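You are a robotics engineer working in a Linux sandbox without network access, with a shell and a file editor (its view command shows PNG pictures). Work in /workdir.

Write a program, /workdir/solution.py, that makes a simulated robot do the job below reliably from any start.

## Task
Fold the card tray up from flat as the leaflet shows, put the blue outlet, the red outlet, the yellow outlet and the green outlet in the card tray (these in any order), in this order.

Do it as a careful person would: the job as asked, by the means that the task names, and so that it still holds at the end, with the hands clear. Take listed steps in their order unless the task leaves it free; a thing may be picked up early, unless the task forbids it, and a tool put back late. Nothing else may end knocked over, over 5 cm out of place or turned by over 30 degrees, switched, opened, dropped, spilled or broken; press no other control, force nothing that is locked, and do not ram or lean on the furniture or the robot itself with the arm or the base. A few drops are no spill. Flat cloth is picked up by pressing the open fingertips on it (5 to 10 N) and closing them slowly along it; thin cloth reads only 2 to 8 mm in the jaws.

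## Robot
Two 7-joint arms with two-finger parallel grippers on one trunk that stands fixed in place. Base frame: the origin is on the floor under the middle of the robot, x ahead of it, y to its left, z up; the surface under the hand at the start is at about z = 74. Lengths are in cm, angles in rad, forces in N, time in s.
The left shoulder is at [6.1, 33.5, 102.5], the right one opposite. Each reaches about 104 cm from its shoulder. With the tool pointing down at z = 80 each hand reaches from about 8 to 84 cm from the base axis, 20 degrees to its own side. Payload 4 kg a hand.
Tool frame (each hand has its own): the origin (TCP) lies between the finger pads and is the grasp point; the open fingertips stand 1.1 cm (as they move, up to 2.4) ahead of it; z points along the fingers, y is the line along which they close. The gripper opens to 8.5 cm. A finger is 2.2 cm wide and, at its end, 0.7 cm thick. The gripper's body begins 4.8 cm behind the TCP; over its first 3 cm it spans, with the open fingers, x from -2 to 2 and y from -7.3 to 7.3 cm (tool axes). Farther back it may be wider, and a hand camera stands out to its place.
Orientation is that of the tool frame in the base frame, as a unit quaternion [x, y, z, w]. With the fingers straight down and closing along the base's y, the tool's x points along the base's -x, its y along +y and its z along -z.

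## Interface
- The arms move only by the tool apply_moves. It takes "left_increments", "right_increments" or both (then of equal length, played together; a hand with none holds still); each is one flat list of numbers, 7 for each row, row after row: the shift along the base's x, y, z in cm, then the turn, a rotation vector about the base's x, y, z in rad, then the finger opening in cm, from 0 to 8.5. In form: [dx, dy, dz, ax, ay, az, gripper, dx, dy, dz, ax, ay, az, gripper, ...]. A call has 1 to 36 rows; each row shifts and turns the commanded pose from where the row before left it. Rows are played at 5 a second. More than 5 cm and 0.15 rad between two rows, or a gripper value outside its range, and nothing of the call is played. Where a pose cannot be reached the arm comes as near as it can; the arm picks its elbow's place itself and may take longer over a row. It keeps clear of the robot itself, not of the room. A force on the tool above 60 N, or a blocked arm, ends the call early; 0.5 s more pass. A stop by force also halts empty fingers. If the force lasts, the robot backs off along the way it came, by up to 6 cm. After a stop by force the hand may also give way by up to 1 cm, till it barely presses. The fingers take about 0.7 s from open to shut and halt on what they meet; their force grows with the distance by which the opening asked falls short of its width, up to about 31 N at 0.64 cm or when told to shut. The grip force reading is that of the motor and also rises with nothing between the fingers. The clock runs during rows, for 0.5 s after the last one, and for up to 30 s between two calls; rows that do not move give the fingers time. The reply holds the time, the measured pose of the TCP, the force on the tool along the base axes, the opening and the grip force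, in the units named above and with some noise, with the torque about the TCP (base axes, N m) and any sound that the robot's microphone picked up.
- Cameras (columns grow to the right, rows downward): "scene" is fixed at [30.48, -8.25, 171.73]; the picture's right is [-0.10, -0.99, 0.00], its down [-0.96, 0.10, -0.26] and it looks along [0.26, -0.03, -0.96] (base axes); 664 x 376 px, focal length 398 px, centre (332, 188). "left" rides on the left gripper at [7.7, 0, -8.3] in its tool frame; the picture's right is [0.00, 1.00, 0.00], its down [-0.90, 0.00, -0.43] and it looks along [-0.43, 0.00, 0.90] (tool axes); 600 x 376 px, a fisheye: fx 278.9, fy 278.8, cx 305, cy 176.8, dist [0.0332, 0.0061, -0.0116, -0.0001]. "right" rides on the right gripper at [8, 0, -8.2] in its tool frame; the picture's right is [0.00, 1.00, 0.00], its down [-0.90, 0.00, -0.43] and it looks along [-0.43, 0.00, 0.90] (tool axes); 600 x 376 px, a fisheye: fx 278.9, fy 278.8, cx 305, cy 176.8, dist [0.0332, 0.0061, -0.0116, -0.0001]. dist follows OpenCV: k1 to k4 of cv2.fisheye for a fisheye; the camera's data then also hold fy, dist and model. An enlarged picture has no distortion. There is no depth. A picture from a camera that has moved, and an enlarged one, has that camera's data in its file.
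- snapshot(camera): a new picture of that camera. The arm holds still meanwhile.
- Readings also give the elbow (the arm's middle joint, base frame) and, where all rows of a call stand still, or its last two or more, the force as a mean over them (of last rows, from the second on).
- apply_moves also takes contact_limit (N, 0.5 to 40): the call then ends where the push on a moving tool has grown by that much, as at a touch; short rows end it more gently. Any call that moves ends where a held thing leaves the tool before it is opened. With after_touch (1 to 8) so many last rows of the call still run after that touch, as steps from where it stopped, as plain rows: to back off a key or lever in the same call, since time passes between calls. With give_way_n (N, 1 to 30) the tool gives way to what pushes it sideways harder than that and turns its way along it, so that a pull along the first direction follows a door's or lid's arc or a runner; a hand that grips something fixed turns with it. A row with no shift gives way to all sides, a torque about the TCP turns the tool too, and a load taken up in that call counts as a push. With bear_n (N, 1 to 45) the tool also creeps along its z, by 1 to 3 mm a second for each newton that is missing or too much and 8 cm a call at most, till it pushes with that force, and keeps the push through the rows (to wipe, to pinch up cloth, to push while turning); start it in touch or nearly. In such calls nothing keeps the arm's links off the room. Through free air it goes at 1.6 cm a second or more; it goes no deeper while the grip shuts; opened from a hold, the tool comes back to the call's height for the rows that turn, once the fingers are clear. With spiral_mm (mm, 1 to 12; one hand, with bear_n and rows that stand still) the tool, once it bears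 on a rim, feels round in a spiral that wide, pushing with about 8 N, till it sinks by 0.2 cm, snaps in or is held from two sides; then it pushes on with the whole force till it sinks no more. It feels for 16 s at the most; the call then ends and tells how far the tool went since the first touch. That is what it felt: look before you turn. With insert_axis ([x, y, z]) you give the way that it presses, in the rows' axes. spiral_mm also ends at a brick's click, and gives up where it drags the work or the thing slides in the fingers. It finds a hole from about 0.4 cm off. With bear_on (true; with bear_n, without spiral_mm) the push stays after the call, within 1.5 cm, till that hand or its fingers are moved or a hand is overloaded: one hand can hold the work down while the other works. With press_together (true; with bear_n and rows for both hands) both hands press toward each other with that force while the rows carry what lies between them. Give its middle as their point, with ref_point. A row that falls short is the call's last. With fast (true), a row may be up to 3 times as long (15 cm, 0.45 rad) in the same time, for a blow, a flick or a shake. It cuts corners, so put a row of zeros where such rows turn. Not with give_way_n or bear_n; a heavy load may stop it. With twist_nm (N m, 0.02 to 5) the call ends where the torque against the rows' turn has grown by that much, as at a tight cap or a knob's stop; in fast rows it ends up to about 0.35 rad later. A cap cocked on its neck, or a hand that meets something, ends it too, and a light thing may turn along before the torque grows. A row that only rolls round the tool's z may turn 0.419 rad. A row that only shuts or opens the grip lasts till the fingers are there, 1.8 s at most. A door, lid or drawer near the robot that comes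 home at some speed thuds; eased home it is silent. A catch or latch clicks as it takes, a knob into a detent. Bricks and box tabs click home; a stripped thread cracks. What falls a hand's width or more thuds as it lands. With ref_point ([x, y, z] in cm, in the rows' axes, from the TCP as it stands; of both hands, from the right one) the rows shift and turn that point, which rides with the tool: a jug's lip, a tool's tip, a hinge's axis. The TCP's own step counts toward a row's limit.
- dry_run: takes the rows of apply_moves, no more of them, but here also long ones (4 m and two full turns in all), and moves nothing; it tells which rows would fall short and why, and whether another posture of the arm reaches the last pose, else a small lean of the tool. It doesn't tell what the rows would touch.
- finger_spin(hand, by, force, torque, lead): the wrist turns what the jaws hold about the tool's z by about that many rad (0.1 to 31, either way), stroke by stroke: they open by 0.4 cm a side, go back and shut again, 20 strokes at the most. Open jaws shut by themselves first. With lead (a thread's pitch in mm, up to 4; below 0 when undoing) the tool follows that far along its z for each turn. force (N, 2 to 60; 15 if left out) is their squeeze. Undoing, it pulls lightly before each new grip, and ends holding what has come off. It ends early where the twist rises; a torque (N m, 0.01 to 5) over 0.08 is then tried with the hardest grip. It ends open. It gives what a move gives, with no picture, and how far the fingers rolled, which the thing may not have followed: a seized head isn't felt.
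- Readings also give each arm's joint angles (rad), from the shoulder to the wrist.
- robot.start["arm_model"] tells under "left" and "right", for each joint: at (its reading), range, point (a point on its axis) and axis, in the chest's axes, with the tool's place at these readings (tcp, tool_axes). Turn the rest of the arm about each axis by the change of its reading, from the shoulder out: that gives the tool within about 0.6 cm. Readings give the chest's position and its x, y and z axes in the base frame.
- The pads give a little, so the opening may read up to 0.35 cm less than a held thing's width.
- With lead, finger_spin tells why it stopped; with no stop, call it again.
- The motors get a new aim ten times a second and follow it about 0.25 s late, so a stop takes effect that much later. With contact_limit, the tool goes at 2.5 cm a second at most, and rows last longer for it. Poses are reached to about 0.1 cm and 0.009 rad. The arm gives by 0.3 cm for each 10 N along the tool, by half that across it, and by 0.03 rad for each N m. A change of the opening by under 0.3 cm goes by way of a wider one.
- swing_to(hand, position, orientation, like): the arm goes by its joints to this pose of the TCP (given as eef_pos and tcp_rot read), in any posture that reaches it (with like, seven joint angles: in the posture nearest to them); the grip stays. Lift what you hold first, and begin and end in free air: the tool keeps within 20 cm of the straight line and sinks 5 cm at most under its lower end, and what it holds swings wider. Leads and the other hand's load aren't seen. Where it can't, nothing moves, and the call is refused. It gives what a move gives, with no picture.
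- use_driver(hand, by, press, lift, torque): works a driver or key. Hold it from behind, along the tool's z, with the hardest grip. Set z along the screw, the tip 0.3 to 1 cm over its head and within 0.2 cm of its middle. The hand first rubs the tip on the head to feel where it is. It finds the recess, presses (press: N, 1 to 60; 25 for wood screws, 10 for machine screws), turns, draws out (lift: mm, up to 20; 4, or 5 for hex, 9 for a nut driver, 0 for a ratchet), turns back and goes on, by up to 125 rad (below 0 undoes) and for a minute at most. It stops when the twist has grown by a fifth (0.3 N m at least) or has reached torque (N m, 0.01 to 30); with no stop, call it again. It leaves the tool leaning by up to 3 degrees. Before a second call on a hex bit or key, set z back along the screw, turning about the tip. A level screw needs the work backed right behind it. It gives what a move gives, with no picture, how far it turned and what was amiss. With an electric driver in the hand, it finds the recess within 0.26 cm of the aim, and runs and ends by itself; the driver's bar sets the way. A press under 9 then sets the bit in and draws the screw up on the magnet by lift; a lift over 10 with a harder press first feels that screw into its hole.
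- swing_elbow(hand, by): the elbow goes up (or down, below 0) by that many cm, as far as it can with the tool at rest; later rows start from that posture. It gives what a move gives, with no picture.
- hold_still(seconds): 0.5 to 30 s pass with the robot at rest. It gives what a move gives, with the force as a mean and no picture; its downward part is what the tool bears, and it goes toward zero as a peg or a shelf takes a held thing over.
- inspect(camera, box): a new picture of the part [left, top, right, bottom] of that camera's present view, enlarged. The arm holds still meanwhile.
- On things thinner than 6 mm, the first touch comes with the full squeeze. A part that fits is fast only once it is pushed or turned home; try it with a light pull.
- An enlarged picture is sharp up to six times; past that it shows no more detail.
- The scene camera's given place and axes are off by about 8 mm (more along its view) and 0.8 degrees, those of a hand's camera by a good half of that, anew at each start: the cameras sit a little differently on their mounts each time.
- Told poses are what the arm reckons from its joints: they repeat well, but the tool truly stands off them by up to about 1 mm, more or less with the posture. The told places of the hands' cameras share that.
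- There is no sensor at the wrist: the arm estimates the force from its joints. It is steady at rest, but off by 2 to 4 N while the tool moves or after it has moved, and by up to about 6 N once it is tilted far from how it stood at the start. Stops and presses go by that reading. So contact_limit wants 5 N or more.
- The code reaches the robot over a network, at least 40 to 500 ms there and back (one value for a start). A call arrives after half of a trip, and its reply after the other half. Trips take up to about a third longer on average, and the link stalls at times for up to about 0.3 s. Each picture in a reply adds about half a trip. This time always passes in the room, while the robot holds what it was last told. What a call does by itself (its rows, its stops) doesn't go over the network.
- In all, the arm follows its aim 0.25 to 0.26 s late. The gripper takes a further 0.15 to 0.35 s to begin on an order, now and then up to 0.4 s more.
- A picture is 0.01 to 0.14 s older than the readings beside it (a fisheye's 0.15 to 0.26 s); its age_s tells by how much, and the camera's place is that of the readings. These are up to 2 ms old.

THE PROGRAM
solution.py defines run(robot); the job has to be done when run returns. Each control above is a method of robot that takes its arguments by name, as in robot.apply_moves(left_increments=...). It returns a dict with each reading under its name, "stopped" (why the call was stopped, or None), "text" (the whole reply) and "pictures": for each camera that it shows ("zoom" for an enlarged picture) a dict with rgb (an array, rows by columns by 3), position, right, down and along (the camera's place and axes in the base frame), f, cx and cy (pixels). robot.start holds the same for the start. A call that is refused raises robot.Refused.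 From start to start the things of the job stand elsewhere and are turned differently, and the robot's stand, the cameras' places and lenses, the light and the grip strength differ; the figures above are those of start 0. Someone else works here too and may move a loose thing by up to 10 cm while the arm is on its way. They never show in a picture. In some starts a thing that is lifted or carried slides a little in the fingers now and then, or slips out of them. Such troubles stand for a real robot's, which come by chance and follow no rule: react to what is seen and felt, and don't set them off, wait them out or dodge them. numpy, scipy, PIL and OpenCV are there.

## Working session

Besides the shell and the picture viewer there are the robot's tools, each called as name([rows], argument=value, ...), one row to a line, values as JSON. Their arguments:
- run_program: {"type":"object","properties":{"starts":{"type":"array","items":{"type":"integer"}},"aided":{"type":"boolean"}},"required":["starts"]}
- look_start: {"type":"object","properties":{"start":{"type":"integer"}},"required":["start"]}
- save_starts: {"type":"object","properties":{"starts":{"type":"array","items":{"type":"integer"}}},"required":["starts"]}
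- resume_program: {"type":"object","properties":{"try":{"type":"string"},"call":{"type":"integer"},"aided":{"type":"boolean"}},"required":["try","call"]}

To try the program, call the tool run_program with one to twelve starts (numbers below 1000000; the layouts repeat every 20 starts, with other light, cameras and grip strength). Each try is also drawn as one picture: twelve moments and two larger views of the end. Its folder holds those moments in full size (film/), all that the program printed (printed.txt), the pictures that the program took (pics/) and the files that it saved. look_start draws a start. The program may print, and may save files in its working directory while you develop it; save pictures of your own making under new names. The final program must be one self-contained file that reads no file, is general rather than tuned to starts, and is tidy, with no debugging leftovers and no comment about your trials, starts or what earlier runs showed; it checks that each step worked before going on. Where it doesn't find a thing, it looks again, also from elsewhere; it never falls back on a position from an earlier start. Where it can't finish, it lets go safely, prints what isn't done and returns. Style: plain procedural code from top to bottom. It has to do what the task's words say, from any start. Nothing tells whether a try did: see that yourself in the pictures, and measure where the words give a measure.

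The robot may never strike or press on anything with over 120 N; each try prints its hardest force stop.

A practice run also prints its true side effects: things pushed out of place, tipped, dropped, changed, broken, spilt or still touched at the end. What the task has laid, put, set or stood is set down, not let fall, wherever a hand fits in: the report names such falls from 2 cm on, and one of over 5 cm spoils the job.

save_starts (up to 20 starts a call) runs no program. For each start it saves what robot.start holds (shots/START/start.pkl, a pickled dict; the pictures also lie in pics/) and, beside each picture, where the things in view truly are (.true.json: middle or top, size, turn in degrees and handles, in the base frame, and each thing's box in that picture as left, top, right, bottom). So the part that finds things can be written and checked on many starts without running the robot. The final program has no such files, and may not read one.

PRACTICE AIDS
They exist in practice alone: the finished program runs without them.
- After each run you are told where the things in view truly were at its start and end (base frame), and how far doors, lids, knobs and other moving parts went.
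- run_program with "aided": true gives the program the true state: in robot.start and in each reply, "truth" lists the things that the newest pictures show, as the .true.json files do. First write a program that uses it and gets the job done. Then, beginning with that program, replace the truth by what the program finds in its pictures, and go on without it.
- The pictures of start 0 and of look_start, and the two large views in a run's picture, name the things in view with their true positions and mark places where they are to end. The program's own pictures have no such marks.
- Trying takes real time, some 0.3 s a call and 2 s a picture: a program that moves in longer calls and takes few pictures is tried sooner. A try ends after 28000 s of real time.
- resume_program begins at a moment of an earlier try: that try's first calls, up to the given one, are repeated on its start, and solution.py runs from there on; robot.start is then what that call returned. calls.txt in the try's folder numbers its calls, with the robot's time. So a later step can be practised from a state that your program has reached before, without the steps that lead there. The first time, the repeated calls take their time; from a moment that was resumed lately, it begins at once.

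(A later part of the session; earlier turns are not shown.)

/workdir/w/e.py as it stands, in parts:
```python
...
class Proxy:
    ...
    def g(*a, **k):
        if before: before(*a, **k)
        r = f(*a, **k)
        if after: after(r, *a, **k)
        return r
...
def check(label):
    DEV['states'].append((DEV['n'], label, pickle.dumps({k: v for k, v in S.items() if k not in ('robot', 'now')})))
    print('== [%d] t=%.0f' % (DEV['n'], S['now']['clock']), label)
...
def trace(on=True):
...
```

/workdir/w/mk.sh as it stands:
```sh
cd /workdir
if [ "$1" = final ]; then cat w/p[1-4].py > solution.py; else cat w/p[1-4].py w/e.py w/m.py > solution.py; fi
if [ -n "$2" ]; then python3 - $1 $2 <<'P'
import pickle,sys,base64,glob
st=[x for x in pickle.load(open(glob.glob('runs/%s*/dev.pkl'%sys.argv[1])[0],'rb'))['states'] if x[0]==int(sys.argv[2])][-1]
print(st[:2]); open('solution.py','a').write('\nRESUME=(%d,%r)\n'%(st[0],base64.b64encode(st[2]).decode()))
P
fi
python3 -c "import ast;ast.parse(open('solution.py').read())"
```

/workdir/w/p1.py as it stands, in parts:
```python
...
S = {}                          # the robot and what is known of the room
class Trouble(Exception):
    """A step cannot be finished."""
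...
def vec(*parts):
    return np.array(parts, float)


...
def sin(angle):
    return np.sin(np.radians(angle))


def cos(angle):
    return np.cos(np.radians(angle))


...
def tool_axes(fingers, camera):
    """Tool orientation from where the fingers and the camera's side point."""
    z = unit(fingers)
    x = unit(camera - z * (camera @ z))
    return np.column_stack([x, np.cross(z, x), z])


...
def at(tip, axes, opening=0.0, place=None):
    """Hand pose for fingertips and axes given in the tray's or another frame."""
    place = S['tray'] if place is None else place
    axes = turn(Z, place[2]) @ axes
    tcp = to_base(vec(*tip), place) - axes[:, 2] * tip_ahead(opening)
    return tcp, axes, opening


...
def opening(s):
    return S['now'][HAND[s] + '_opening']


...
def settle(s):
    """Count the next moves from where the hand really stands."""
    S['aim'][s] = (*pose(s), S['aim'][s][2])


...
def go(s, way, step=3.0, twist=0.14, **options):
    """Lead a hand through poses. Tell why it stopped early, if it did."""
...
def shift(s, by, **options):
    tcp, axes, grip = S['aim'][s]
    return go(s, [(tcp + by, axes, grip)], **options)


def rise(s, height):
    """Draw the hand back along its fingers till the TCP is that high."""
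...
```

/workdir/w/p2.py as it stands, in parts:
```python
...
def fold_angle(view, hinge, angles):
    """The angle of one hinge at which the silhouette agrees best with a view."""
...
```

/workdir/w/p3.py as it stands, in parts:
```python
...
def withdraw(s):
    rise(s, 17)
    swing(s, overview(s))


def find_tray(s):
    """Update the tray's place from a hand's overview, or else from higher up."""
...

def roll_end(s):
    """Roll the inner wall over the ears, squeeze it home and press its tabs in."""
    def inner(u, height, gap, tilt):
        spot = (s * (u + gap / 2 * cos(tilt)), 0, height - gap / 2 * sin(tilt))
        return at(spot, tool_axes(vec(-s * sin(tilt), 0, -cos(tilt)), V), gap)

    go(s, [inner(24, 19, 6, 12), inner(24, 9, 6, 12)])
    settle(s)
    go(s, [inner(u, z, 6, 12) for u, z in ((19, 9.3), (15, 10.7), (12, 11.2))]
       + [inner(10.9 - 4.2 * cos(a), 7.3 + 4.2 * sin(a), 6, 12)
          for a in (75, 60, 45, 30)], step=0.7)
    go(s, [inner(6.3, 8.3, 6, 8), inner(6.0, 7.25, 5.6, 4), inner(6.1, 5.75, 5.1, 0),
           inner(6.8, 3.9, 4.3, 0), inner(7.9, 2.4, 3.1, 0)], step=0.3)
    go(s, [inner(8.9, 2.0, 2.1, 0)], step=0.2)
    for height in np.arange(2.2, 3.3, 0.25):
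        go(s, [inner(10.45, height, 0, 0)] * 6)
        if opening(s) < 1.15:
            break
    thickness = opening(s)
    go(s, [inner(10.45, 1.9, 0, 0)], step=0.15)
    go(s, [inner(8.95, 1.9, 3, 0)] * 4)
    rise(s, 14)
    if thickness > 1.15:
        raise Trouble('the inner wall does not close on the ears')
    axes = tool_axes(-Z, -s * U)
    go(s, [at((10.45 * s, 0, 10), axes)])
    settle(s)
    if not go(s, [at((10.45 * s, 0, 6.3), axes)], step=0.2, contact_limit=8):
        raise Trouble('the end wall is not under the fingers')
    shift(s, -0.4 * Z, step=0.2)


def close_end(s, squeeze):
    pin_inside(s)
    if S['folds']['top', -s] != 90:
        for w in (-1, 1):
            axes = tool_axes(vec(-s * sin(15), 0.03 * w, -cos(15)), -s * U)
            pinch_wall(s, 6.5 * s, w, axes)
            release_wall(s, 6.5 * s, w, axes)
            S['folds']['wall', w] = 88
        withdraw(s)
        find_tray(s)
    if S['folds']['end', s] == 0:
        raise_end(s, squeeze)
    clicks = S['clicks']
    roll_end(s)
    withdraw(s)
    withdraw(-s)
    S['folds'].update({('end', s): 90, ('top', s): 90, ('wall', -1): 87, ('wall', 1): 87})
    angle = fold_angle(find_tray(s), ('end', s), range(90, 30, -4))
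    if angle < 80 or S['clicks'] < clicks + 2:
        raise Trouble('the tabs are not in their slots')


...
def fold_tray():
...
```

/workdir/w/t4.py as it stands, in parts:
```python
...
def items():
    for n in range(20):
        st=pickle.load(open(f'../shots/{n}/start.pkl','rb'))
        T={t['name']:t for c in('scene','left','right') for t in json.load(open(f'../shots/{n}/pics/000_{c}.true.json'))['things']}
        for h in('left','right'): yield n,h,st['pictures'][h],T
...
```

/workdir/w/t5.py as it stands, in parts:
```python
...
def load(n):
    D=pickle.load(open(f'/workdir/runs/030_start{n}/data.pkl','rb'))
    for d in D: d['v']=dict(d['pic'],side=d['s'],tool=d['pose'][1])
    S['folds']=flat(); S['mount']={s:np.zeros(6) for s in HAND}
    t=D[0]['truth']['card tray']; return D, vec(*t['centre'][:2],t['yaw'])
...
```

resume_program(try="034_start39", call=287, aided=true)

```text
start 39: the program ran to its end; ended at 676 s after 22 calls; force stops 0; side effects: shelf tray is still touched; shelf tray right roll is still touched; picture: runs/035_start39/film.png
truly, at the start (base frame, cm): card tray middle [36.8, 7.4, 74.1], turned -66.0 degrees; blue outlet middle [62.3, 17.2, 76.9], turned 44.0 degrees; card tray inside top [37.2, 7.5, 74.3], turned -66.0 degrees; red outlet middle [64.7, 31.6, 76.9], turned -84.0 degrees; yellow outlet middle [65.3, -2.1, 76.9], turned 97.0 degrees; green outlet middle [68.2, -11.2, 76.9], turned 4.0 degrees; card tray right wall top middle [44.1, -9.1, 74.1], turned to 0.0 degrees (shut 90.0, open 0.0); card tray right outer wall middle [42.6, -5.7, 74.1], turned to 0.0 degrees (shut 90.0, open 0.0); card tray right inner wall middle [45.5, -12.5, 74.1], turned to 0.0 degrees (shut 90.0, open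 0.0); card tray right back ear middle [51.3, -1.0, 74.1], turned to 0.0 degrees (shut 90.0, open 0.0); card tray right front ear middle [33.2, -9.0, 74.1], turned to 0.0 degrees (shut 90.0, open 0.0); card tray left back ear middle [40.5, 23.7, 74.1], turned to 0.0 degrees (shut 90.0, open 0.0); card tray back wall middle [46.1, 11.4, 74.1], turned to 0.0 degrees (shut 90.0, open 0.0); card tray front wall middle [27.6, 3.4, 74.1], turned to 0.0 degrees (shut 90.0, open 0.0); card tray left outer wall middle [31.1, 20.4, 74.1], turned to 0.0 degrees (shut 90.0, open 0.0); card tray left wall top middle [29.6, 23.9, 74.1], turned to 0.0 degrees (shut 90.0, open 0.0)
truly, at the end (base frame, cm): card tray middle [46.2, 13.9, 74.1], turned -90.0 degrees; blue outlet middle [62.3, 17.2, 76.9], turned 44.0 degrees; card tray inside top [46.6, 13.9, 74.3], turned -90.0 degrees; red outlet middle [64.7, 31.6, 76.9], turned -84.0 degrees; yellow outlet middle [65.3, -2.1, 76.9], turned 97.0 degrees; green outlet middle [68.2, -11.2, 76.9], turned 4.0 degrees; card tray right wall top middle [46.2, 3.4, 81.0], turned to 81.6 degrees (shut 90.0, open 0.0); card tray right inner wall middle [46.2, 3.8, 77.7], turned to 97.7 degrees (shut 90.0, open 0.0); card tray right outer wall middle [46.2, 3.0, 77.6], turned to 89.9 degrees (shut 90.0, open 0.0); card tray left back ear middle [50.1, 24.5, 77.6], turned to 86.3 degrees (shut 90.0, open 0.0); card tray right front ear middle [42.3, 3.4, 77.6], turned to 89.6 degrees (shut 90.0, open 0.0); card tray left front ear middle [42.4, 24.7, 77.6], turned to 84.9 degrees (shut 90.0, open 0.0); card tray right back ear middle [50.0, 3.4, 77.6], turned to 89.6 degrees (shut 90.0, open 0.0); card tray front wall middle [39.3, 13.9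, 77.6], turned to 86.1 degrees (shut 90.0, open 0.0); card tray back wall middle [53.1, 13.8, 77.6], turned to 86.3 degrees (shut 90.0, open 0.0); card tray left outer wall middle [46.3, 28.1, 74.2], turned to 0.1 degrees (shut 90.0, open 0.0)
truly, parts that move: card tray right wall top turns from 90 (shut) to 0 (open) degrees: 0 at the start, 0 to 99.5 on the way, 81.6 at the end; card tray right outer wall turns from 90 (shut) to 0 (open) degrees: 0 at the start, 0 to 90.3 on the way, 89.9 at the end; card tray right inner wall turns from 90 (shut) to 0 (open) degrees: 0 at the start, 0 to 109.3 on the way, 97.7 at the end; card tray right back ear turns from 90 (shut) to 0 (open) degrees: 0 at the start, 0 to 89.9 on the way, 89.6 at the end; card tray right front ear turns from 90 (shut) to 0 (open) degrees: 0 at the start, 0 to 89.9 on the way, 89.6 at the end; card tray left back ear turns from 90 (shut) to 0 (open) degrees: 0 at the start, 0 to 86.4 on the way, 86.3 at the end; card tray back wall turns from 90 (shut) to 0 (open) degrees: 0 at the start, 0 to 91.4 on the way, 86.3 at the end; card tray front wall turns from 90 (shut) to 0 (open) degrees: 0 at the start, 0 to 91.6 on the way, 86.1 at the end
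== [287] t=636 roll_end(1,)
  [288] tip [26.9 18.4] g6.04 F [ 0. -1.] Onan S25 I1 ears 84 85 walls 85 87
  [289] tip [26.9  8.3] g6.04 F [-1.  1.] O32 S25 I1 ears 84 85 walls 85 87
  [290] tip [21.9  8.8] g6.04 F [2. 3.] O25 S48 I9 ears 84 85 walls 85 87
  [291] tip [18.  10.2] g6.04 F [ 2. -0.] O40 S55 I11 ears 84 85 walls 85 87
  [292] tip [15.  10.6] g6.04 F [2. 1.] O55 S57 I10 ears 84 85 walls 85 87
  [293] tip [12.7 10.8] g6.04 F [3. 0.] O69 S53 I9 ears 86 87 walls 84 86
  [294] tip [11.7 10.5] g6.04 F [1. 1.] O73 S55 I9 ears 87 88 walls 84 86
  [295] tip [10.9  9.7] g6.04 F [0. 1.] O74 S62 I10 ears 87 88 walls 84 86
  [296] tip [10.2  8.9] g6.04 F [2. 0.] O76 S69 I10 ears 87 88 walls 84 86
  [297] tip [9.3 8. ] g6.04 F [2. 2.] O80 S78 I10 ears 88 88 walls 84 86
  [298] tip [8.9 7.3] g5.68 F [0. 3.] O81 S86 I10 ears 88 88 walls 84 86
  [299] tip [8.6 5.9] g5.12 F [-0.  1.] O88 S93 I14 ears 89 89 walls 85 86
  [300] tip [8.8 4.1] g4.36 F [-0.  4.] O90 S100 I29 ears 90 90 walls 86 86
  [301] tip [9.4 2.6] g3.12 F [-1.  1.] O90 S99 I54 ears 90 90 walls 86 86
  [302] tip [9.8 2.3] g2.41 F [-3.  2.] O89 S98 I64 ears 90 90 walls 86 86
  [303] tip [10.5  2.5] g0.92 F [1. 3.] O90 S71 I109 ears 90 90 walls 86 86
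  [304] tip [10.5  2.5] g0.92 F [3. 9.] O90 S71 I109 ears 90 90 walls 86 86
  [305] tip [10.5  2. ] g3.04 F [ 1. -0.] O90 S79 I100 ears 90 90 walls 86 86
  [306] tip [10.4 11.8] g3.04 F [ 1. -1.] O90 S80 I100 ears 90 90 walls 86 86
  [307] tip [10.4  9.9] g0.00 F [1. 1.] O90 S80 I100 ears 90 90 walls 86 86
   [308] heard: click, click
  [309] tip [10.4  7.2] g0.00 F [2. 6.] O90 S82 I98 ears 90 90 walls 86 86
```

```bash
cd /workdir; python3 - <<'P'
s=open('w/p3.py').read()
a=s.index('def roll_end'); b=s.index('def close_end')
s=s[:a]+'''def roll_end(s):
    """Roll the inner wall over the ears and squeeze it home.

    One finger leads the inner wall round; the other one sets the outer wall
    upright before the inner one comes down."""
    def inner(u, height, gap, tilt):
        spot = (s * (u + gap / 2 * cos(tilt)), 0, height - gap / 2 * sin(tilt))
        return at(spot, tool_axes(vec(-s * sin(tilt), 0, -cos(tilt)), V), gap)

    if S['folds']['top', s] < 30:
        lead = [(24, 19, 6, 12), (24, 9, 6, 12), (19, 9.3, 6, 12), (15, 10.7, 6, 12),
                (12, 11.2, 6, 14), (9.8, 11.3, 6.5, 18), (7.9, 10.3, 7, 22),
                (6.6, 8.6, 7, 24)]
    else:                   # already half rolled
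        lead = [(12, 19, 8, 30), (12, 8.8, 8, 30), (10.5, 8.8, 8, 30)]
    go(s, [inner(*row) for row in lead[:2]])
    settle(s)
    S['folds']['end', s] = S['folds']['top', s] = 55
    go(s, [inner(*row) for row in lead[2:]], step=0.7)
    go(s, [inner(6.4, 8.3, 5.6, 24), inner(6.4, 8.3, 5.1, 24), inner(6.1, 7.0, 5.05, 12),
           inner(6.1, 5.75, 5.0, 4), inner(6.8, 3.9, 4.3, 0), inner(7.9, 2.4, 3.1, 0),
           inner(8.9, 2.0, 2.1, 0)], step=0.25, twist=0.04)
    for height in np.arange(2.2, 3.3, 0.25):
        go(s, [inner(10.45, height, 0, 0)] * 6)
        if opening(s) < 1.15:
            break
    thickness = opening(s)
    go(s, [inner(10.45, 1.9, 0, 0)], step=0.15)
    go(s, [inner(8.95, 1.9, 3, 0)] * 4)
    rise(s, 14)
    if thickness > 1.15:
        raise Trouble('the inner wall does not close on the ears')


def press_end(s):
    """Press on the rolled wall's top, so that its tabs snap into their slots."""
    axes = tool_axes(-Z, -s * U)
    go(s, [at((10.45 * s, 0, 10), axes)])
    settle(s)
    if not go(s, [at((10.45 * s, 0, 6.3), axes)], step=0.2, contact_limit=8):
        raise Trouble('the end wall is not under the fingers')
    shift(s, -0.4 * Z, step=0.2)


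'''+s[b:]
s=s.replace("""    roll_end(s)
    withdraw(s)""","""    roll_end(s)
    press_end(s)
    withdraw(s)""")
open('w/p3.py','w').write(s)
P
cat > w/m.py <<'P'
def dev_main(robot):
    plain = go; trace(); roll_end(1); globals()['go'] = plain
    press_end(1); s = 1
    withdraw(s); withdraw(-s)
    S['folds'].update({('end', s): 90, ('top', s): 90, ('wall', -1): 87, ('wall', 1): 87})
    fold_angle(find_tray(s), ('end', s), range(90, 30, -4))
    fold_tray(); check('folded')
P
sh w/mk.sh 034 287
```

```text
(287, 'roll_end(1,)')
```

resume_program(try="034_start39", call=287, aided=true)

```text
start 39: the program ran to its end; ended at 813 s after 82 calls; force stops 0; side effects: none; picture: runs/036_start39/film.png
truly, at the start (base frame, cm): card tray middle [36.8, 7.4, 74.1], turned -66.0 degrees; blue outlet middle [62.3, 17.2, 76.9], turned 44.0 degrees; card tray inside top [37.2, 7.5, 74.3], turned -66.0 degrees; red outlet middle [64.7, 31.6, 76.9], turned -84.0 degrees; yellow outlet middle [65.3, -2.1, 76.9], turned 97.0 degrees; green outlet middle [68.2, -11.2, 76.9], turned 4.0 degrees; card tray right wall top middle [44.1, -9.1, 74.1], turned to 0.0 degrees (shut 90.0, open 0.0); card tray right outer wall middle [42.6, -5.7, 74.1], turned to 0.0 degrees (shut 90.0, open 0.0); card tray right inner wall middle [45.5, -12.5, 74.1], turned to 0.0 degrees (shut 90.0, open 0.0); card tray right back ear middle [51.3, -1.0, 74.1], turned to 0.0 degrees (shut 90.0, open 0.0); card tray right front ear middle [33.2, -9.0, 74.1], turned to 0.0 degrees (shut 90.0, open 0.0); card tray left back ear middle [40.5, 23.7, 74.1], turned to 0.0 degrees (shut 90.0, open 0.0); card tray back wall middle [46.1, 11.4, 74.1], turned to 0.0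 degrees (shut 90.0, open 0.0); card tray front wall middle [27.6, 3.4, 74.1], turned to 0.0 degrees (shut 90.0, open 0.0); card tray left outer wall middle [31.1, 20.4, 74.1], turned to 0.0 degrees (shut 90.0, open 0.0); card tray left wall top middle [29.6, 23.9, 74.1], turned to 0.0 degrees (shut 90.0, open 0.0)
truly, at the end (base frame, cm): card tray middle [46.5, 14.3, 74.1], turned -90.0 degrees; blue outlet middle [62.3, 17.2, 76.9], turned 44.0 degrees; card tray inside top [46.9, 14.3, 74.3], turned -90.0 degrees; red outlet middle [64.7, 31.6, 76.9], turned -84.0 degrees; yellow outlet middle [65.3, -2.1, 76.9], turned 97.0 degrees; green outlet middle [68.2, -11.2, 76.9], turned 4.0 degrees; card tray left wall top middle [46.5, 24.8, 81.0], turned to 81.2 degrees (shut 90.0, open 0.0); card tray left inner wall middle [46.5, 24.4, 77.7], turned to 98.1 degrees (shut 90.0, open 0.0); card tray left outer wall middle [46.5, 25.1, 77.6], turned to 89.6 degrees (shut 90.0, open 0.0); card tray right wall top middle [46.5, 3.7, 81.0], turned to 81.1 degrees (shut 90.0, open 0.0); card tray left front ear middle [42.6, 24.8, 77.6], turned to 89.6 degrees (shut 90.0, open 0.0); card tray left back ear middle [50.3, 24.8, 77.6], turned to 89.6 degrees (shut 90.0, open 0.0); card tray right outer wall middle [46.5, 3.4, 77.6], turned to 89.6 degrees (shut 90.0, open 0.0); card tray right inner wall middle [46.5, 4.1, 77.7], turned to 98.2 degrees (shut 90.0, open 0.0); card tray right back ear middle [50.3, 3.7, 77.6], turned to 89.6 degrees (shut 90.0, open 0.0); card tray right front ear middle [42.6, 3.7, 77.6], turned to 89.6 degrees (shut 90.0, open 0.0)
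truly, parts that move: card tray right wall top turns from 90 (shut) to 0 (open) degrees: 0 at the start, 0 to 99.2 on the way, 81.1 at the end; card tray right outer wall turns from 90 (shut) to 0 (open) degrees: 0 at the start, 0 to 90.4 on the way, 89.6 at the end; card tray right inner wall turns from 90 (shut) to 0 (open) degrees: 0 at the start, 0 to 108.9 on the way, 98.2 at the end; card tray right back ear turns from 90 (shut) to 0 (open) degrees: 0 at the start, 0 to 90 on the way, 89.6 at the end; card tray right front ear turns from 90 (shut) to 0 (open) degrees: 0 at the start, 0 to 90 on the way, 89.6 at the end; card tray left back ear turns from 90 (shut) to 0 (open) degrees: 0 at the start, 0 to 90 on the way, 89.6 at the end; card tray back wall turns from 90 (shut) to 0 (open) degrees: 0 at the start, 0 to 87.2 on the way, 86.3 at the end; card tray front wall turns from 90 (shut) to 0 (open) degrees: 0 at the start, 0 to 86.1 on the way, 86 at the end
== [287] t=636 roll_end(1,)
  [288] tip [26.9 18.4] g6.04 F [ 0. -1.] O32 S25 I1 ears 84 85 walls 85 87
  [289] tip [26.9  8.3] g6.04 F [-1.  1.] O32 S25 I1 ears 84 85 walls 85 87
  [290] tip [21.9  8.9] g6.04 F [2. 3.] O25 S48 I9 ears 84 85 walls 85 87
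  [291] tip [17.9 10.2] g6.04 F [ 2. -0.] O40 S55 I11 ears 84 85 walls 85 87
  [292] tip [15.  10.6] g6.04 F [2. 1.] O56 S55 I10 ears 84 86 walls 85 87
  [293] tip [13.  10.4] g6.57 F [3. 0.] O72 S49 I8 ears 87 87 walls 84 86
  [294] tip [11.2  9.1] g7.05 F [-1.  1.] O78 S55 I10 ears 88 88 walls 84 86
  [295] tip [9.8 7.2] g7.05 F [0. 2.] O82 S71 I10 ears 88 89 walls 84 86
  [296] tip [9.  7.3] g5.60 F [ 1. -0.] O83 S73 I10 ears 88 89 walls 84 86
  [297] tip [8.9 7.4] g5.16 F [0. 2.] O90 S67 I8 ears 90 90 walls 84 86
  [298] tip [8.7 6.7] g5.16 F [2. 2.] O90 S80 I9 ears 90 90 walls 84 86
  [299] tip [8.6 5.8] g5.08 F [-1.  3.] O90 S92 I14 ears 90 90 walls 85 86
  [300] tip [9.  4.1] g4.36 F [-0.  5.] O90 S99 I31 ears 90 90 walls 86 86
  [301] tip [9.5 2.5] g3.12 F [-0.  2.] O90 S99 I55 ears 90 90 walls 86 86
  [302] tip [9.8 2.3] g2.41 F [-4.  2.] O89 S97 I65 ears 90 90 walls 86 86
  [303] tip [10.6  2.5] g0.92 F [-1.  6.] O90 S71 I109 ears 90 90 walls 86 86
  [304] tip [10.6  2.5] g0.92 F [ 1. 10.] O90 S71 I109 ears 90 90 walls 86 86
  [305] tip [10.5  2. ] g3.04 F [1. 0.] O90 S78 I101 ears 90 90 walls 86 86
  [306] tip [10.5 11.8] g3.04 F [ 1. -1.] O90 S78 I101 ears 90 90 walls 86 86
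   [308] heard: click, click
  see+1 [46.2, 13.8, -90.3] err[0.03, -0.11, -0.26] LBE=86 LFE=85 RBE=90 RFE=90 RIW=98 ROW=90 RWT=81
   angle ('end', 1) 90
== [318] t=698 make_room('end', (-1,))
== [318] t=698 close_end(-1, 0.67)
  see-1 [46.3, 13.8, -90.1] err[0.11, -0.1, -0.12] LBE=86 LFE=85 RBE=90 RFE=90 RIW=98 ROW=90 RWT=81
  see-1 [46.3, 13.8, -90.1] err[0.13, -0.15, -0.12] BW=86 FW=86 LBE=86 LFE=85 RBE=90 RFE=90 RIW=98 ROW=90 RWT=81
   pinned [ 4.07 -0.02  0.62] [0.2, 1.0, -0.7, 1.6, 0.5, 0.5, -2.6]
== [330] t=721 raise_end(-1, 0.67)
   angle ('end', -1) 36
== [345] t=752 roll_end(-1,)
   [357] heard: click, click
  see-1 [46.6, 14.2, -89.9] err[0.13, -0.08, 0.07] LBE=90 LFE=90 LIW=98 LOW=90 LWT=81 RBE=90 RFE=90 RIW=98 ROW=90 RWT=81
   angle ('end', -1) 90
== [369] t=813 folded
```

```bash
cd /workdir; ls runs | sed -n '26,31p'; tail -22 runs/028*/printed.txt | cut -c1-220
```

```text
026_start13
027_start13
028_start13
029_start20
029_start21
029_start24
over t=261 r[10.25  0.08  8.89] e[0.05 0.08 0.12] F[2.7 2.  1.6] | [41.7, -0.3, 74.1] -90.0 0 BW=86 FW=81 LBE=-14 LFE=-14 RBE=90 RFE=92 RIW=10 ROW=90 RWT=49
roll t=268 r[9.49 0.02 2.44] e[0.04 0.02 0.03] F[-0.9  0.8  0.7] | [41.8, -0.3, 74.1] -90.0 0 BW=86 FW=85 LBE=-14 LFE=-14 RBE=90 RFE=90 RIW=60 ROW=89 RWT=93
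roll (8.9, 2.0, 2.1, 0) 2.36 t=270 r[9.91 0.06 2.24] e[-0.04  0.06  0.23] F[-0.1  0.3  3.5] | [41.8, -0.3, 74.1] -90.0 0 BW=86 FW=85 LBE=-14 LFE=-14 RBE=90 RFE=90 RIW=69 ROW=89 RWT=94
pinch 0.91 t=273 r[10.61  0.06  2.35] e[0.15 0.06 0.18] F[2.6 0.4 4.3] | [41.8, -0.4, 74.1] -90.0 0 BW=86 FW=85 LBE=-14 LFE=-14 RBE=90 RFE=90 RIW=108 ROW=90 RWT=72
down 0.91 t=274 r[10.6   0.06  2.35] e[0.14 0.06 0.48] F[ 4.5  0.1 11.5] | [41.8, -0.4, 74.1] -90.0 0 BW=86 FW=85 LBE=-14 LFE=-14 RBE=90 RFE=90 RIW=108 ROW=90 RWT=72
roll t=279 | [41.8, -0.4, 74.1] -90.0 0 BW=86 FW=85 LBE=-14 LFE=-14 RBE=90 RFE=90 RIW=104 ROW=90 RWT=76
   >> ['heard: click, click', "stopped in row 18 (right hand): the force on the tool changed by as much as was asked; the commanded pose now lies on the row's line, as far along as the tool got"]
TXT heard: click, click
touch t=288 r[10.42  0.11  7.15] e[-0.03  0.1  -0.  ] F[0.8 2.8 1.7] | [41.8, -0.4, 74.1] -90.0 0 BW=86 FW=85 LBE=-14 LFE=-14 RBE=90 RFE=90 RIW=98 ROW=90 RWT=81
press t=289 r[10.41  0.07  7.12] e[-0.04  0.06  0.27] F[0.9 2.3 5.9] | [41.8, -0.4, 74.1] -90.0 0 BW=86 FW=85 LBE=-14 LFE=-14 RBE=90 RFE=90 RIW=98 ROW=90 RWT=81
press t=291 r[10.36  0.09  7.12] e[-0.09  0.1   0.57] F[-0.1  0.2 12.5] | [41.8, -0.4, 74.1] -90.0 0 BW=86 FW=85 LBE=-14 LFE=-14 RBE=90 RFE=90 RIW=97 ROW=90 RWT=82
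press t=292 r[10.32  0.06  7.04] e[-0.13  0.06  0.79] F[ 1.5 -1.8 18.7] | [41.8, -0.4, 74.1] -90.0 0 BW=86 FW=85 LBE=-14 LFE=-14 RBE=90 RFE=90 RIW=92 ROW=90 RWT=88
end t=294 | [41.8, -0.4, 74.1] -90.0 0 BW=86 FW=85 LBE=-14 LFE=-14 RBE=90 RFE=90 RIW=92 ROW=90 RWT=88
```

View /workdir/runs/036_start39/film.png

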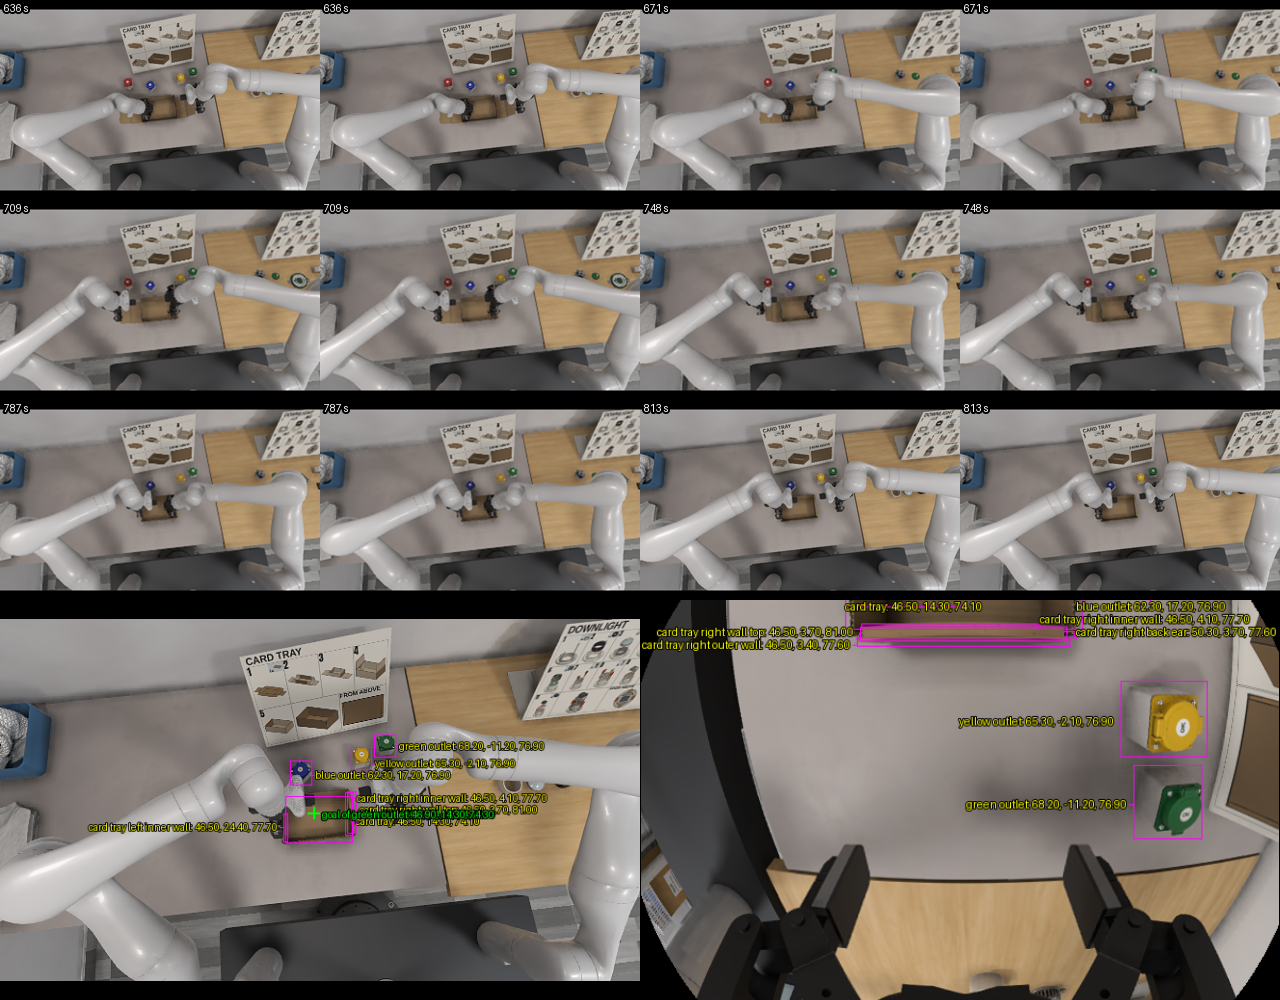

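```bash
cd /workdir; sed -i 's/shift(s, -0.4 \* Z, step=0.2)/shift(s, -0.95 * Z, step=0.2)/' w/p3.py; python3 - <<'P'
import pickle,cv2,numpy as np
ims=[]
for n in (20,24,27,39):
    D=pickle.load(open(f'runs/030_start{n}/data.pkl','rb'))
    for d in D:
        if d['label'] in ('blue','red','yellow','green'):
            z=d['zoom']; 
            if not ims: print(d.keys(), z.keys(), z['rgb'].shape, d['pose'], {k:v for k,v in z.items() if k!='rgb'}); print([t for t in d['truth'] if 'outlet' in t['name']][:1] if isinstance(d['truth'],list) else list(d['truth'])[:3])
            ims.append(cv2.resize(z['rgb'][:,:,::-1],(380,380*z['rgb'].shape[0]//z['rgb'].shape[1])))
h=min(i.shape[0] for i in ims)
cv2.imwrite('w/a.png',np.vstack([np.hstack([i[:h] for i in ims[k:k+4]]) for k in range(0,12,4)]))
P
```

```text
dict_keys(['label', 's', 'pic', 'pose', 'q', 'truth', 'zoom']) dict_keys(['position', 'right', 'down', 'along', 'f', 'cx', 'cy', 'age_s', 'rgb']) (600, 600, 3) (array([67.36, 11.69, 90.96]), array([[-9.999840e-01, -3.999968e-03, -3.999968e-03],
       [-3.999968e-03,  9.999920e-01, -7.999936e-06],
       [ 3.999968e-03,  7.999936e-06, -9.999920e-01]])) {'position': array([59.62, 11.74, 99.27]), 'right': array([-0.0036,  1.    , -0.0023]), 'down': array([0.9031, 0.0042, 0.4294]), 'along': array([ 4.294e-01, -6.000e-04, -9.031e-01]), 'f': 850.9, 'cx': 299.8, 'cy': 393.4, 'age_s': 0.232}
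['card tray', 'blue outlet', 'card tray inside']
```

View /workdir/w/a.png

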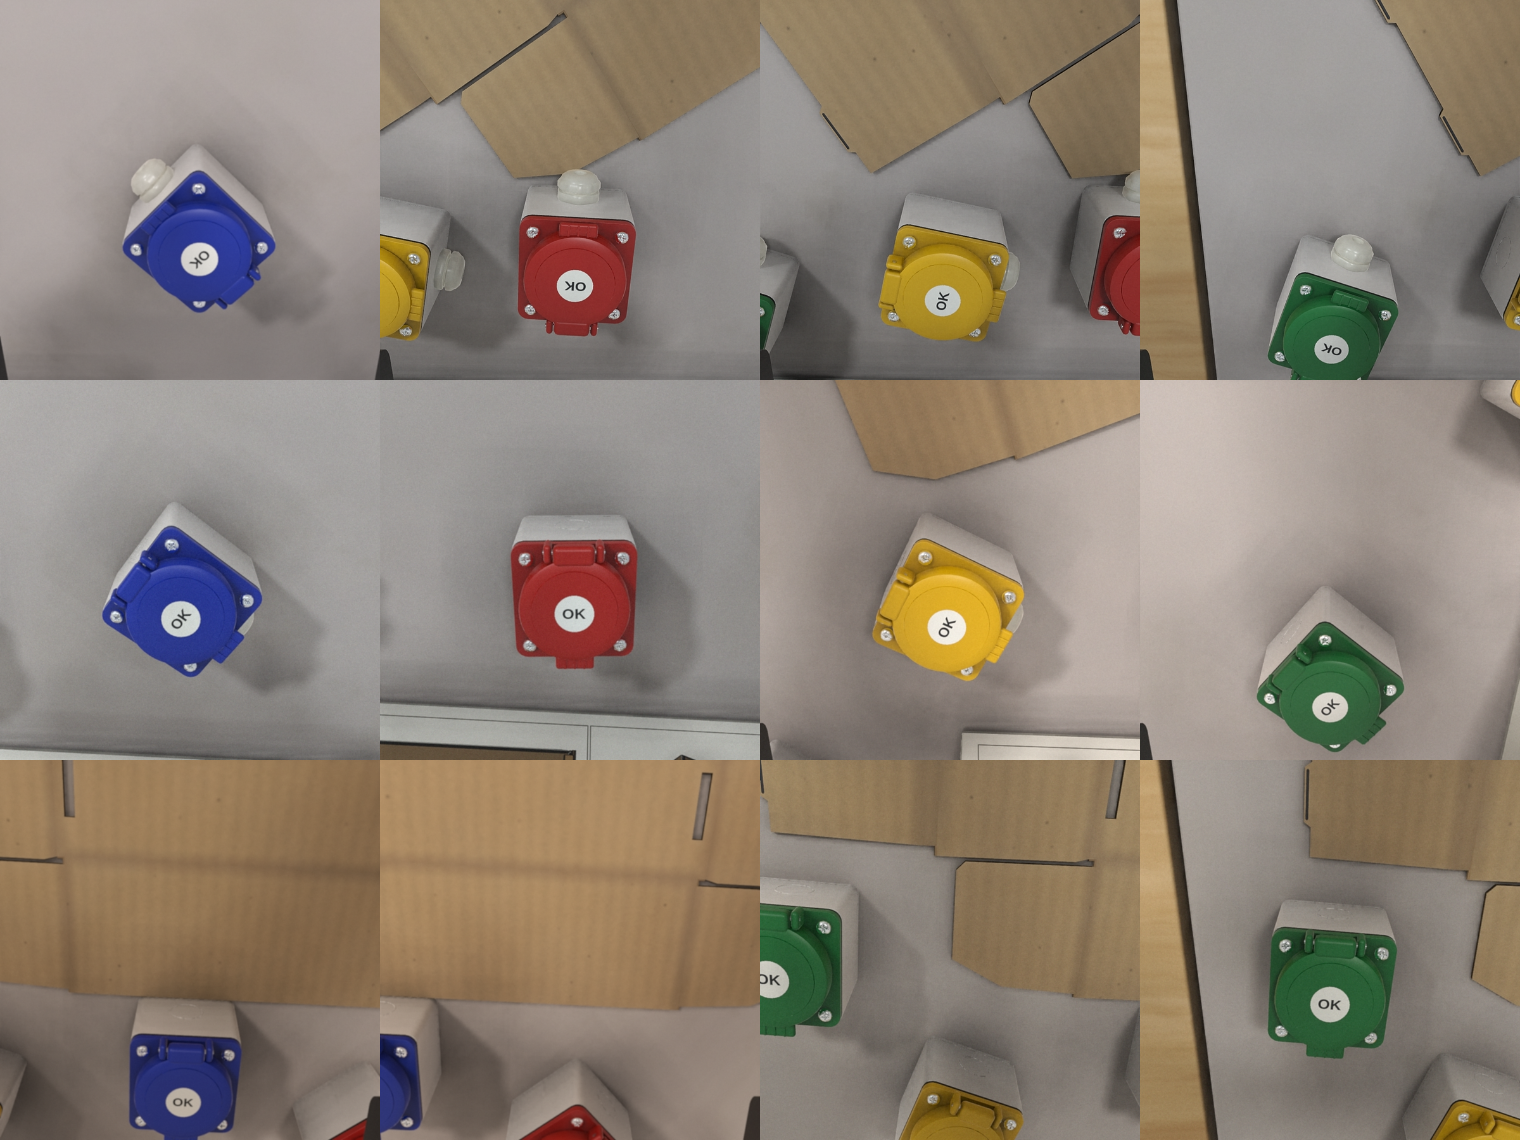

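```bash
cd /workdir; cat w/t4.py | head -14; python3 - <<'P'
import json,glob,numpy as np
sh={1:np.array([6.1,-33.5,102.5]),-1:np.array([6.1,33.5,102.5])}
for n in range(20):
    T={}
    for f in glob.glob(f'shots/{n}/pics/*.true.json'):
        d=json.load(open(f)); d=d if isinstance(d,list) else d.get('things',d)
        for t in d: T[t['name']]=t
    O={k[0]:t for k,t in T.items() if 'outlet' in k}
    if n==0: print(O['b'], list(T))
    out=[]
    for k,t in O.items():
        c=np.array(t['centre'][:2]); a=np.radians(t['yaw']); g=np.array([np.cos(a),np.sin(a)])
        near=min(np.linalg.norm(c-np.array(u['centre'][:2])) for j,u in O.items() if j!=k)
        best=None
        for s in sh:
            for l in sorted(range(-40,41,2),key=abs):
                ok=True
                for h in (5,14):
                    w=np.r_[c+31*np.sin(np.radians(l))*np.array([-g[1],g[0]]),74+h+31*np.cos(np.radians(l))]
                    ok&=np.linalg.norm(w-sh[s])<72
                if ok:
                    if best is None or abs(l)<abs(best): best=l
                    break
        out.append('%s(%.0f,%.0f,%.0f) n%.1f l%s'%(k,*c,t['yaw'],near,best))
    print(n,' '.join(out))
P
```

```text
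import pickle,json,numpy as np,cv2
from ortho import project
np.set_printoptions(suppress=True,precision=2,linewidth=200)
def items():
    for n in range(20):
        st=pickle.load(open(f'../shots/{n}/start.pkl','rb'))
        T={t['name']:t for c in('scene','left','right') for t in json.load(open(f'../shots/{n}/pics/000_{c}.true.json'))['things']}
        for h in('left','right'): yield n,h,st['pictures'][h],T
if __name__=='__main__':
  rows=[];C={c:[] for c in('blue','red','yellow','green')}
  for n,h,p,T in items():
    t=T['card tray'];a=np.radians(t['yaw']);R=np.array([[np.cos(a),-np.sin(a),0],[np.sin(a),np.cos(a),0],[0,0,1]]);o=np.r_[t['centre'][:2],74.3]
    im=cv2.GaussianBlur(p['rgb'].astype(np.float32),(0,0),1)
    def col(P):
{'name': 'blue outlet', 'centre': [69.3, 11.7, 76.9], 'size': [5.0, 6.2, 5.8], 'yaw': -44.0, 'tilt': 0, 'foot_top_z': [74.0, 79.8], 'box': [280, 203, 328, 258]} ['card tray', 'blue outlet', 'card tray inside', 'red outlet', 'yellow outlet', 'green outlet', 'card tray left back ear', 'card tray right inner wall', 'card tray right front ear', 'card tray right wall top', 'card tray right outer wall', 'card tray left outer wall', 'card tray left wall top', 'card tray back wall', 'card tray left inner wall', 'card tray right back ear']
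0 b(69,12,-44) n22.5 l0 r(70,-11,-93) n8.9 l0 y(72,-20,168) n8.9 l0 g(74,-31,-110) n11.4 l0
1 b(64,16,-17) n8.7 l0 r(67,4,-79) n13.2 l0 y(72,17,-1) n8.7 l0 g(61,-15,-63) n19.5 l0
2 b(64,14,-163) n11.7 l0 r(63,2,-98) n11.7 l0 y(59,-14,11) n10.5 l0 g(59,-25,-103) n10.5 l0
3 b(59,29,17) n15.3 l0 r(69,17,-165) n12.8 l0 y(68,5,-17) n12.8 l0 g(64,-9,-97) n14.1 l0
4 b(60,24,143) n15.6 l0 r(63,9,91) n15.3 l0 y(61,-6,153) n15.3 l0 g(74,-16,139) n16.5 l0
5 b(70,13,75) n14.7 l0 r(65,-1,166) n10.8 l0 y(64,-12,-60) n10.8 l0 g(61,-28,-49) n16.1 l0
6 b(65,22,-6) n18.3 l0 r(64,4,-172) n11.9 l0 y(68,-18,-116) n11.0 l0 g(63,-8,-159) n11.0 l0
7 b(75,3,87) n10.1 l12 r(80,12,38) n10.1 l16 y(78,-9,68) n11.3 l14 g(69,-16,85) n11.3 l0
8 b(50,38,-147) n16.0 l0 r(58,24,-83) n16.0 l0 y(61,1,87) n15.8 l0 g(74,-7,-58) n15.8 l-6
9 b(68,24,162) n14.4 l0 r(65,10,-111) n14.3 l0 y(69,-4,26) n14.3 l0 g(66,-20,-12) n16.4 l0
10 b(53,13,110) n11.6 l0 r(65,10,110) n10.8 l0 y(62,0,161) n10.8 l0 g(62,-17,-88) n17.3 l0
11 b(62,30,56) n15.9 l0 r(61,14,-105) n9.7 l0 y(64,5,-131) n9.7 l0 g(66,-14,-5) n19.1 l0
12 b(63,24,-113) n24.0 l0 r(68,0,-55) n9.8 l-2 y(70,-9,-162) n9.8 l0 g(67,-19,-67) n10.0 l0
13 b(65,20,-180) n15.2 l0 r(60,6,179) n12.9 l0 y(64,-6,89) n12.9 l0 g(63,-20,-9) n13.6 l0
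14 b(67,6,-128) n10.6 l0 r(66,-4,-4) n10.6 l0 y(65,-20,-53) n13.0 l0 g(67,-33,88) n13.0 l0
15 b(61,18,-97) n9.9 l0 r(62,8,-34) n9.9 l0 y(65,-9,-47) n13.9 l0 g(60,-22,-66) n13.9 l0
16 b(67,24,-57) n13.7 l0 r(66,-4,23) n10.0 l0 y(67,10,-95) n13.7 l0 g(65,-14,118) n10.0 l0
17 b(60,18,-35) n12.3 l0 r(62,6,-148) n12.3 l0 y(64,-8,-113) n11.3 l0 g(64,-20,107) n11.3 l0
18 b(62,12,-46) n11.6 l0 r(62,23,80) n10.0 l0 y(60,33,-5) n10.0 l0 g(64,-12,26) n23.2 l0
19 b(62,17,44) n14.6 l0 r(65,32,-84) n14.6 l0 y(65,-2,97) n9.6 l0 g(68,-11,4) n9.6 l0
```

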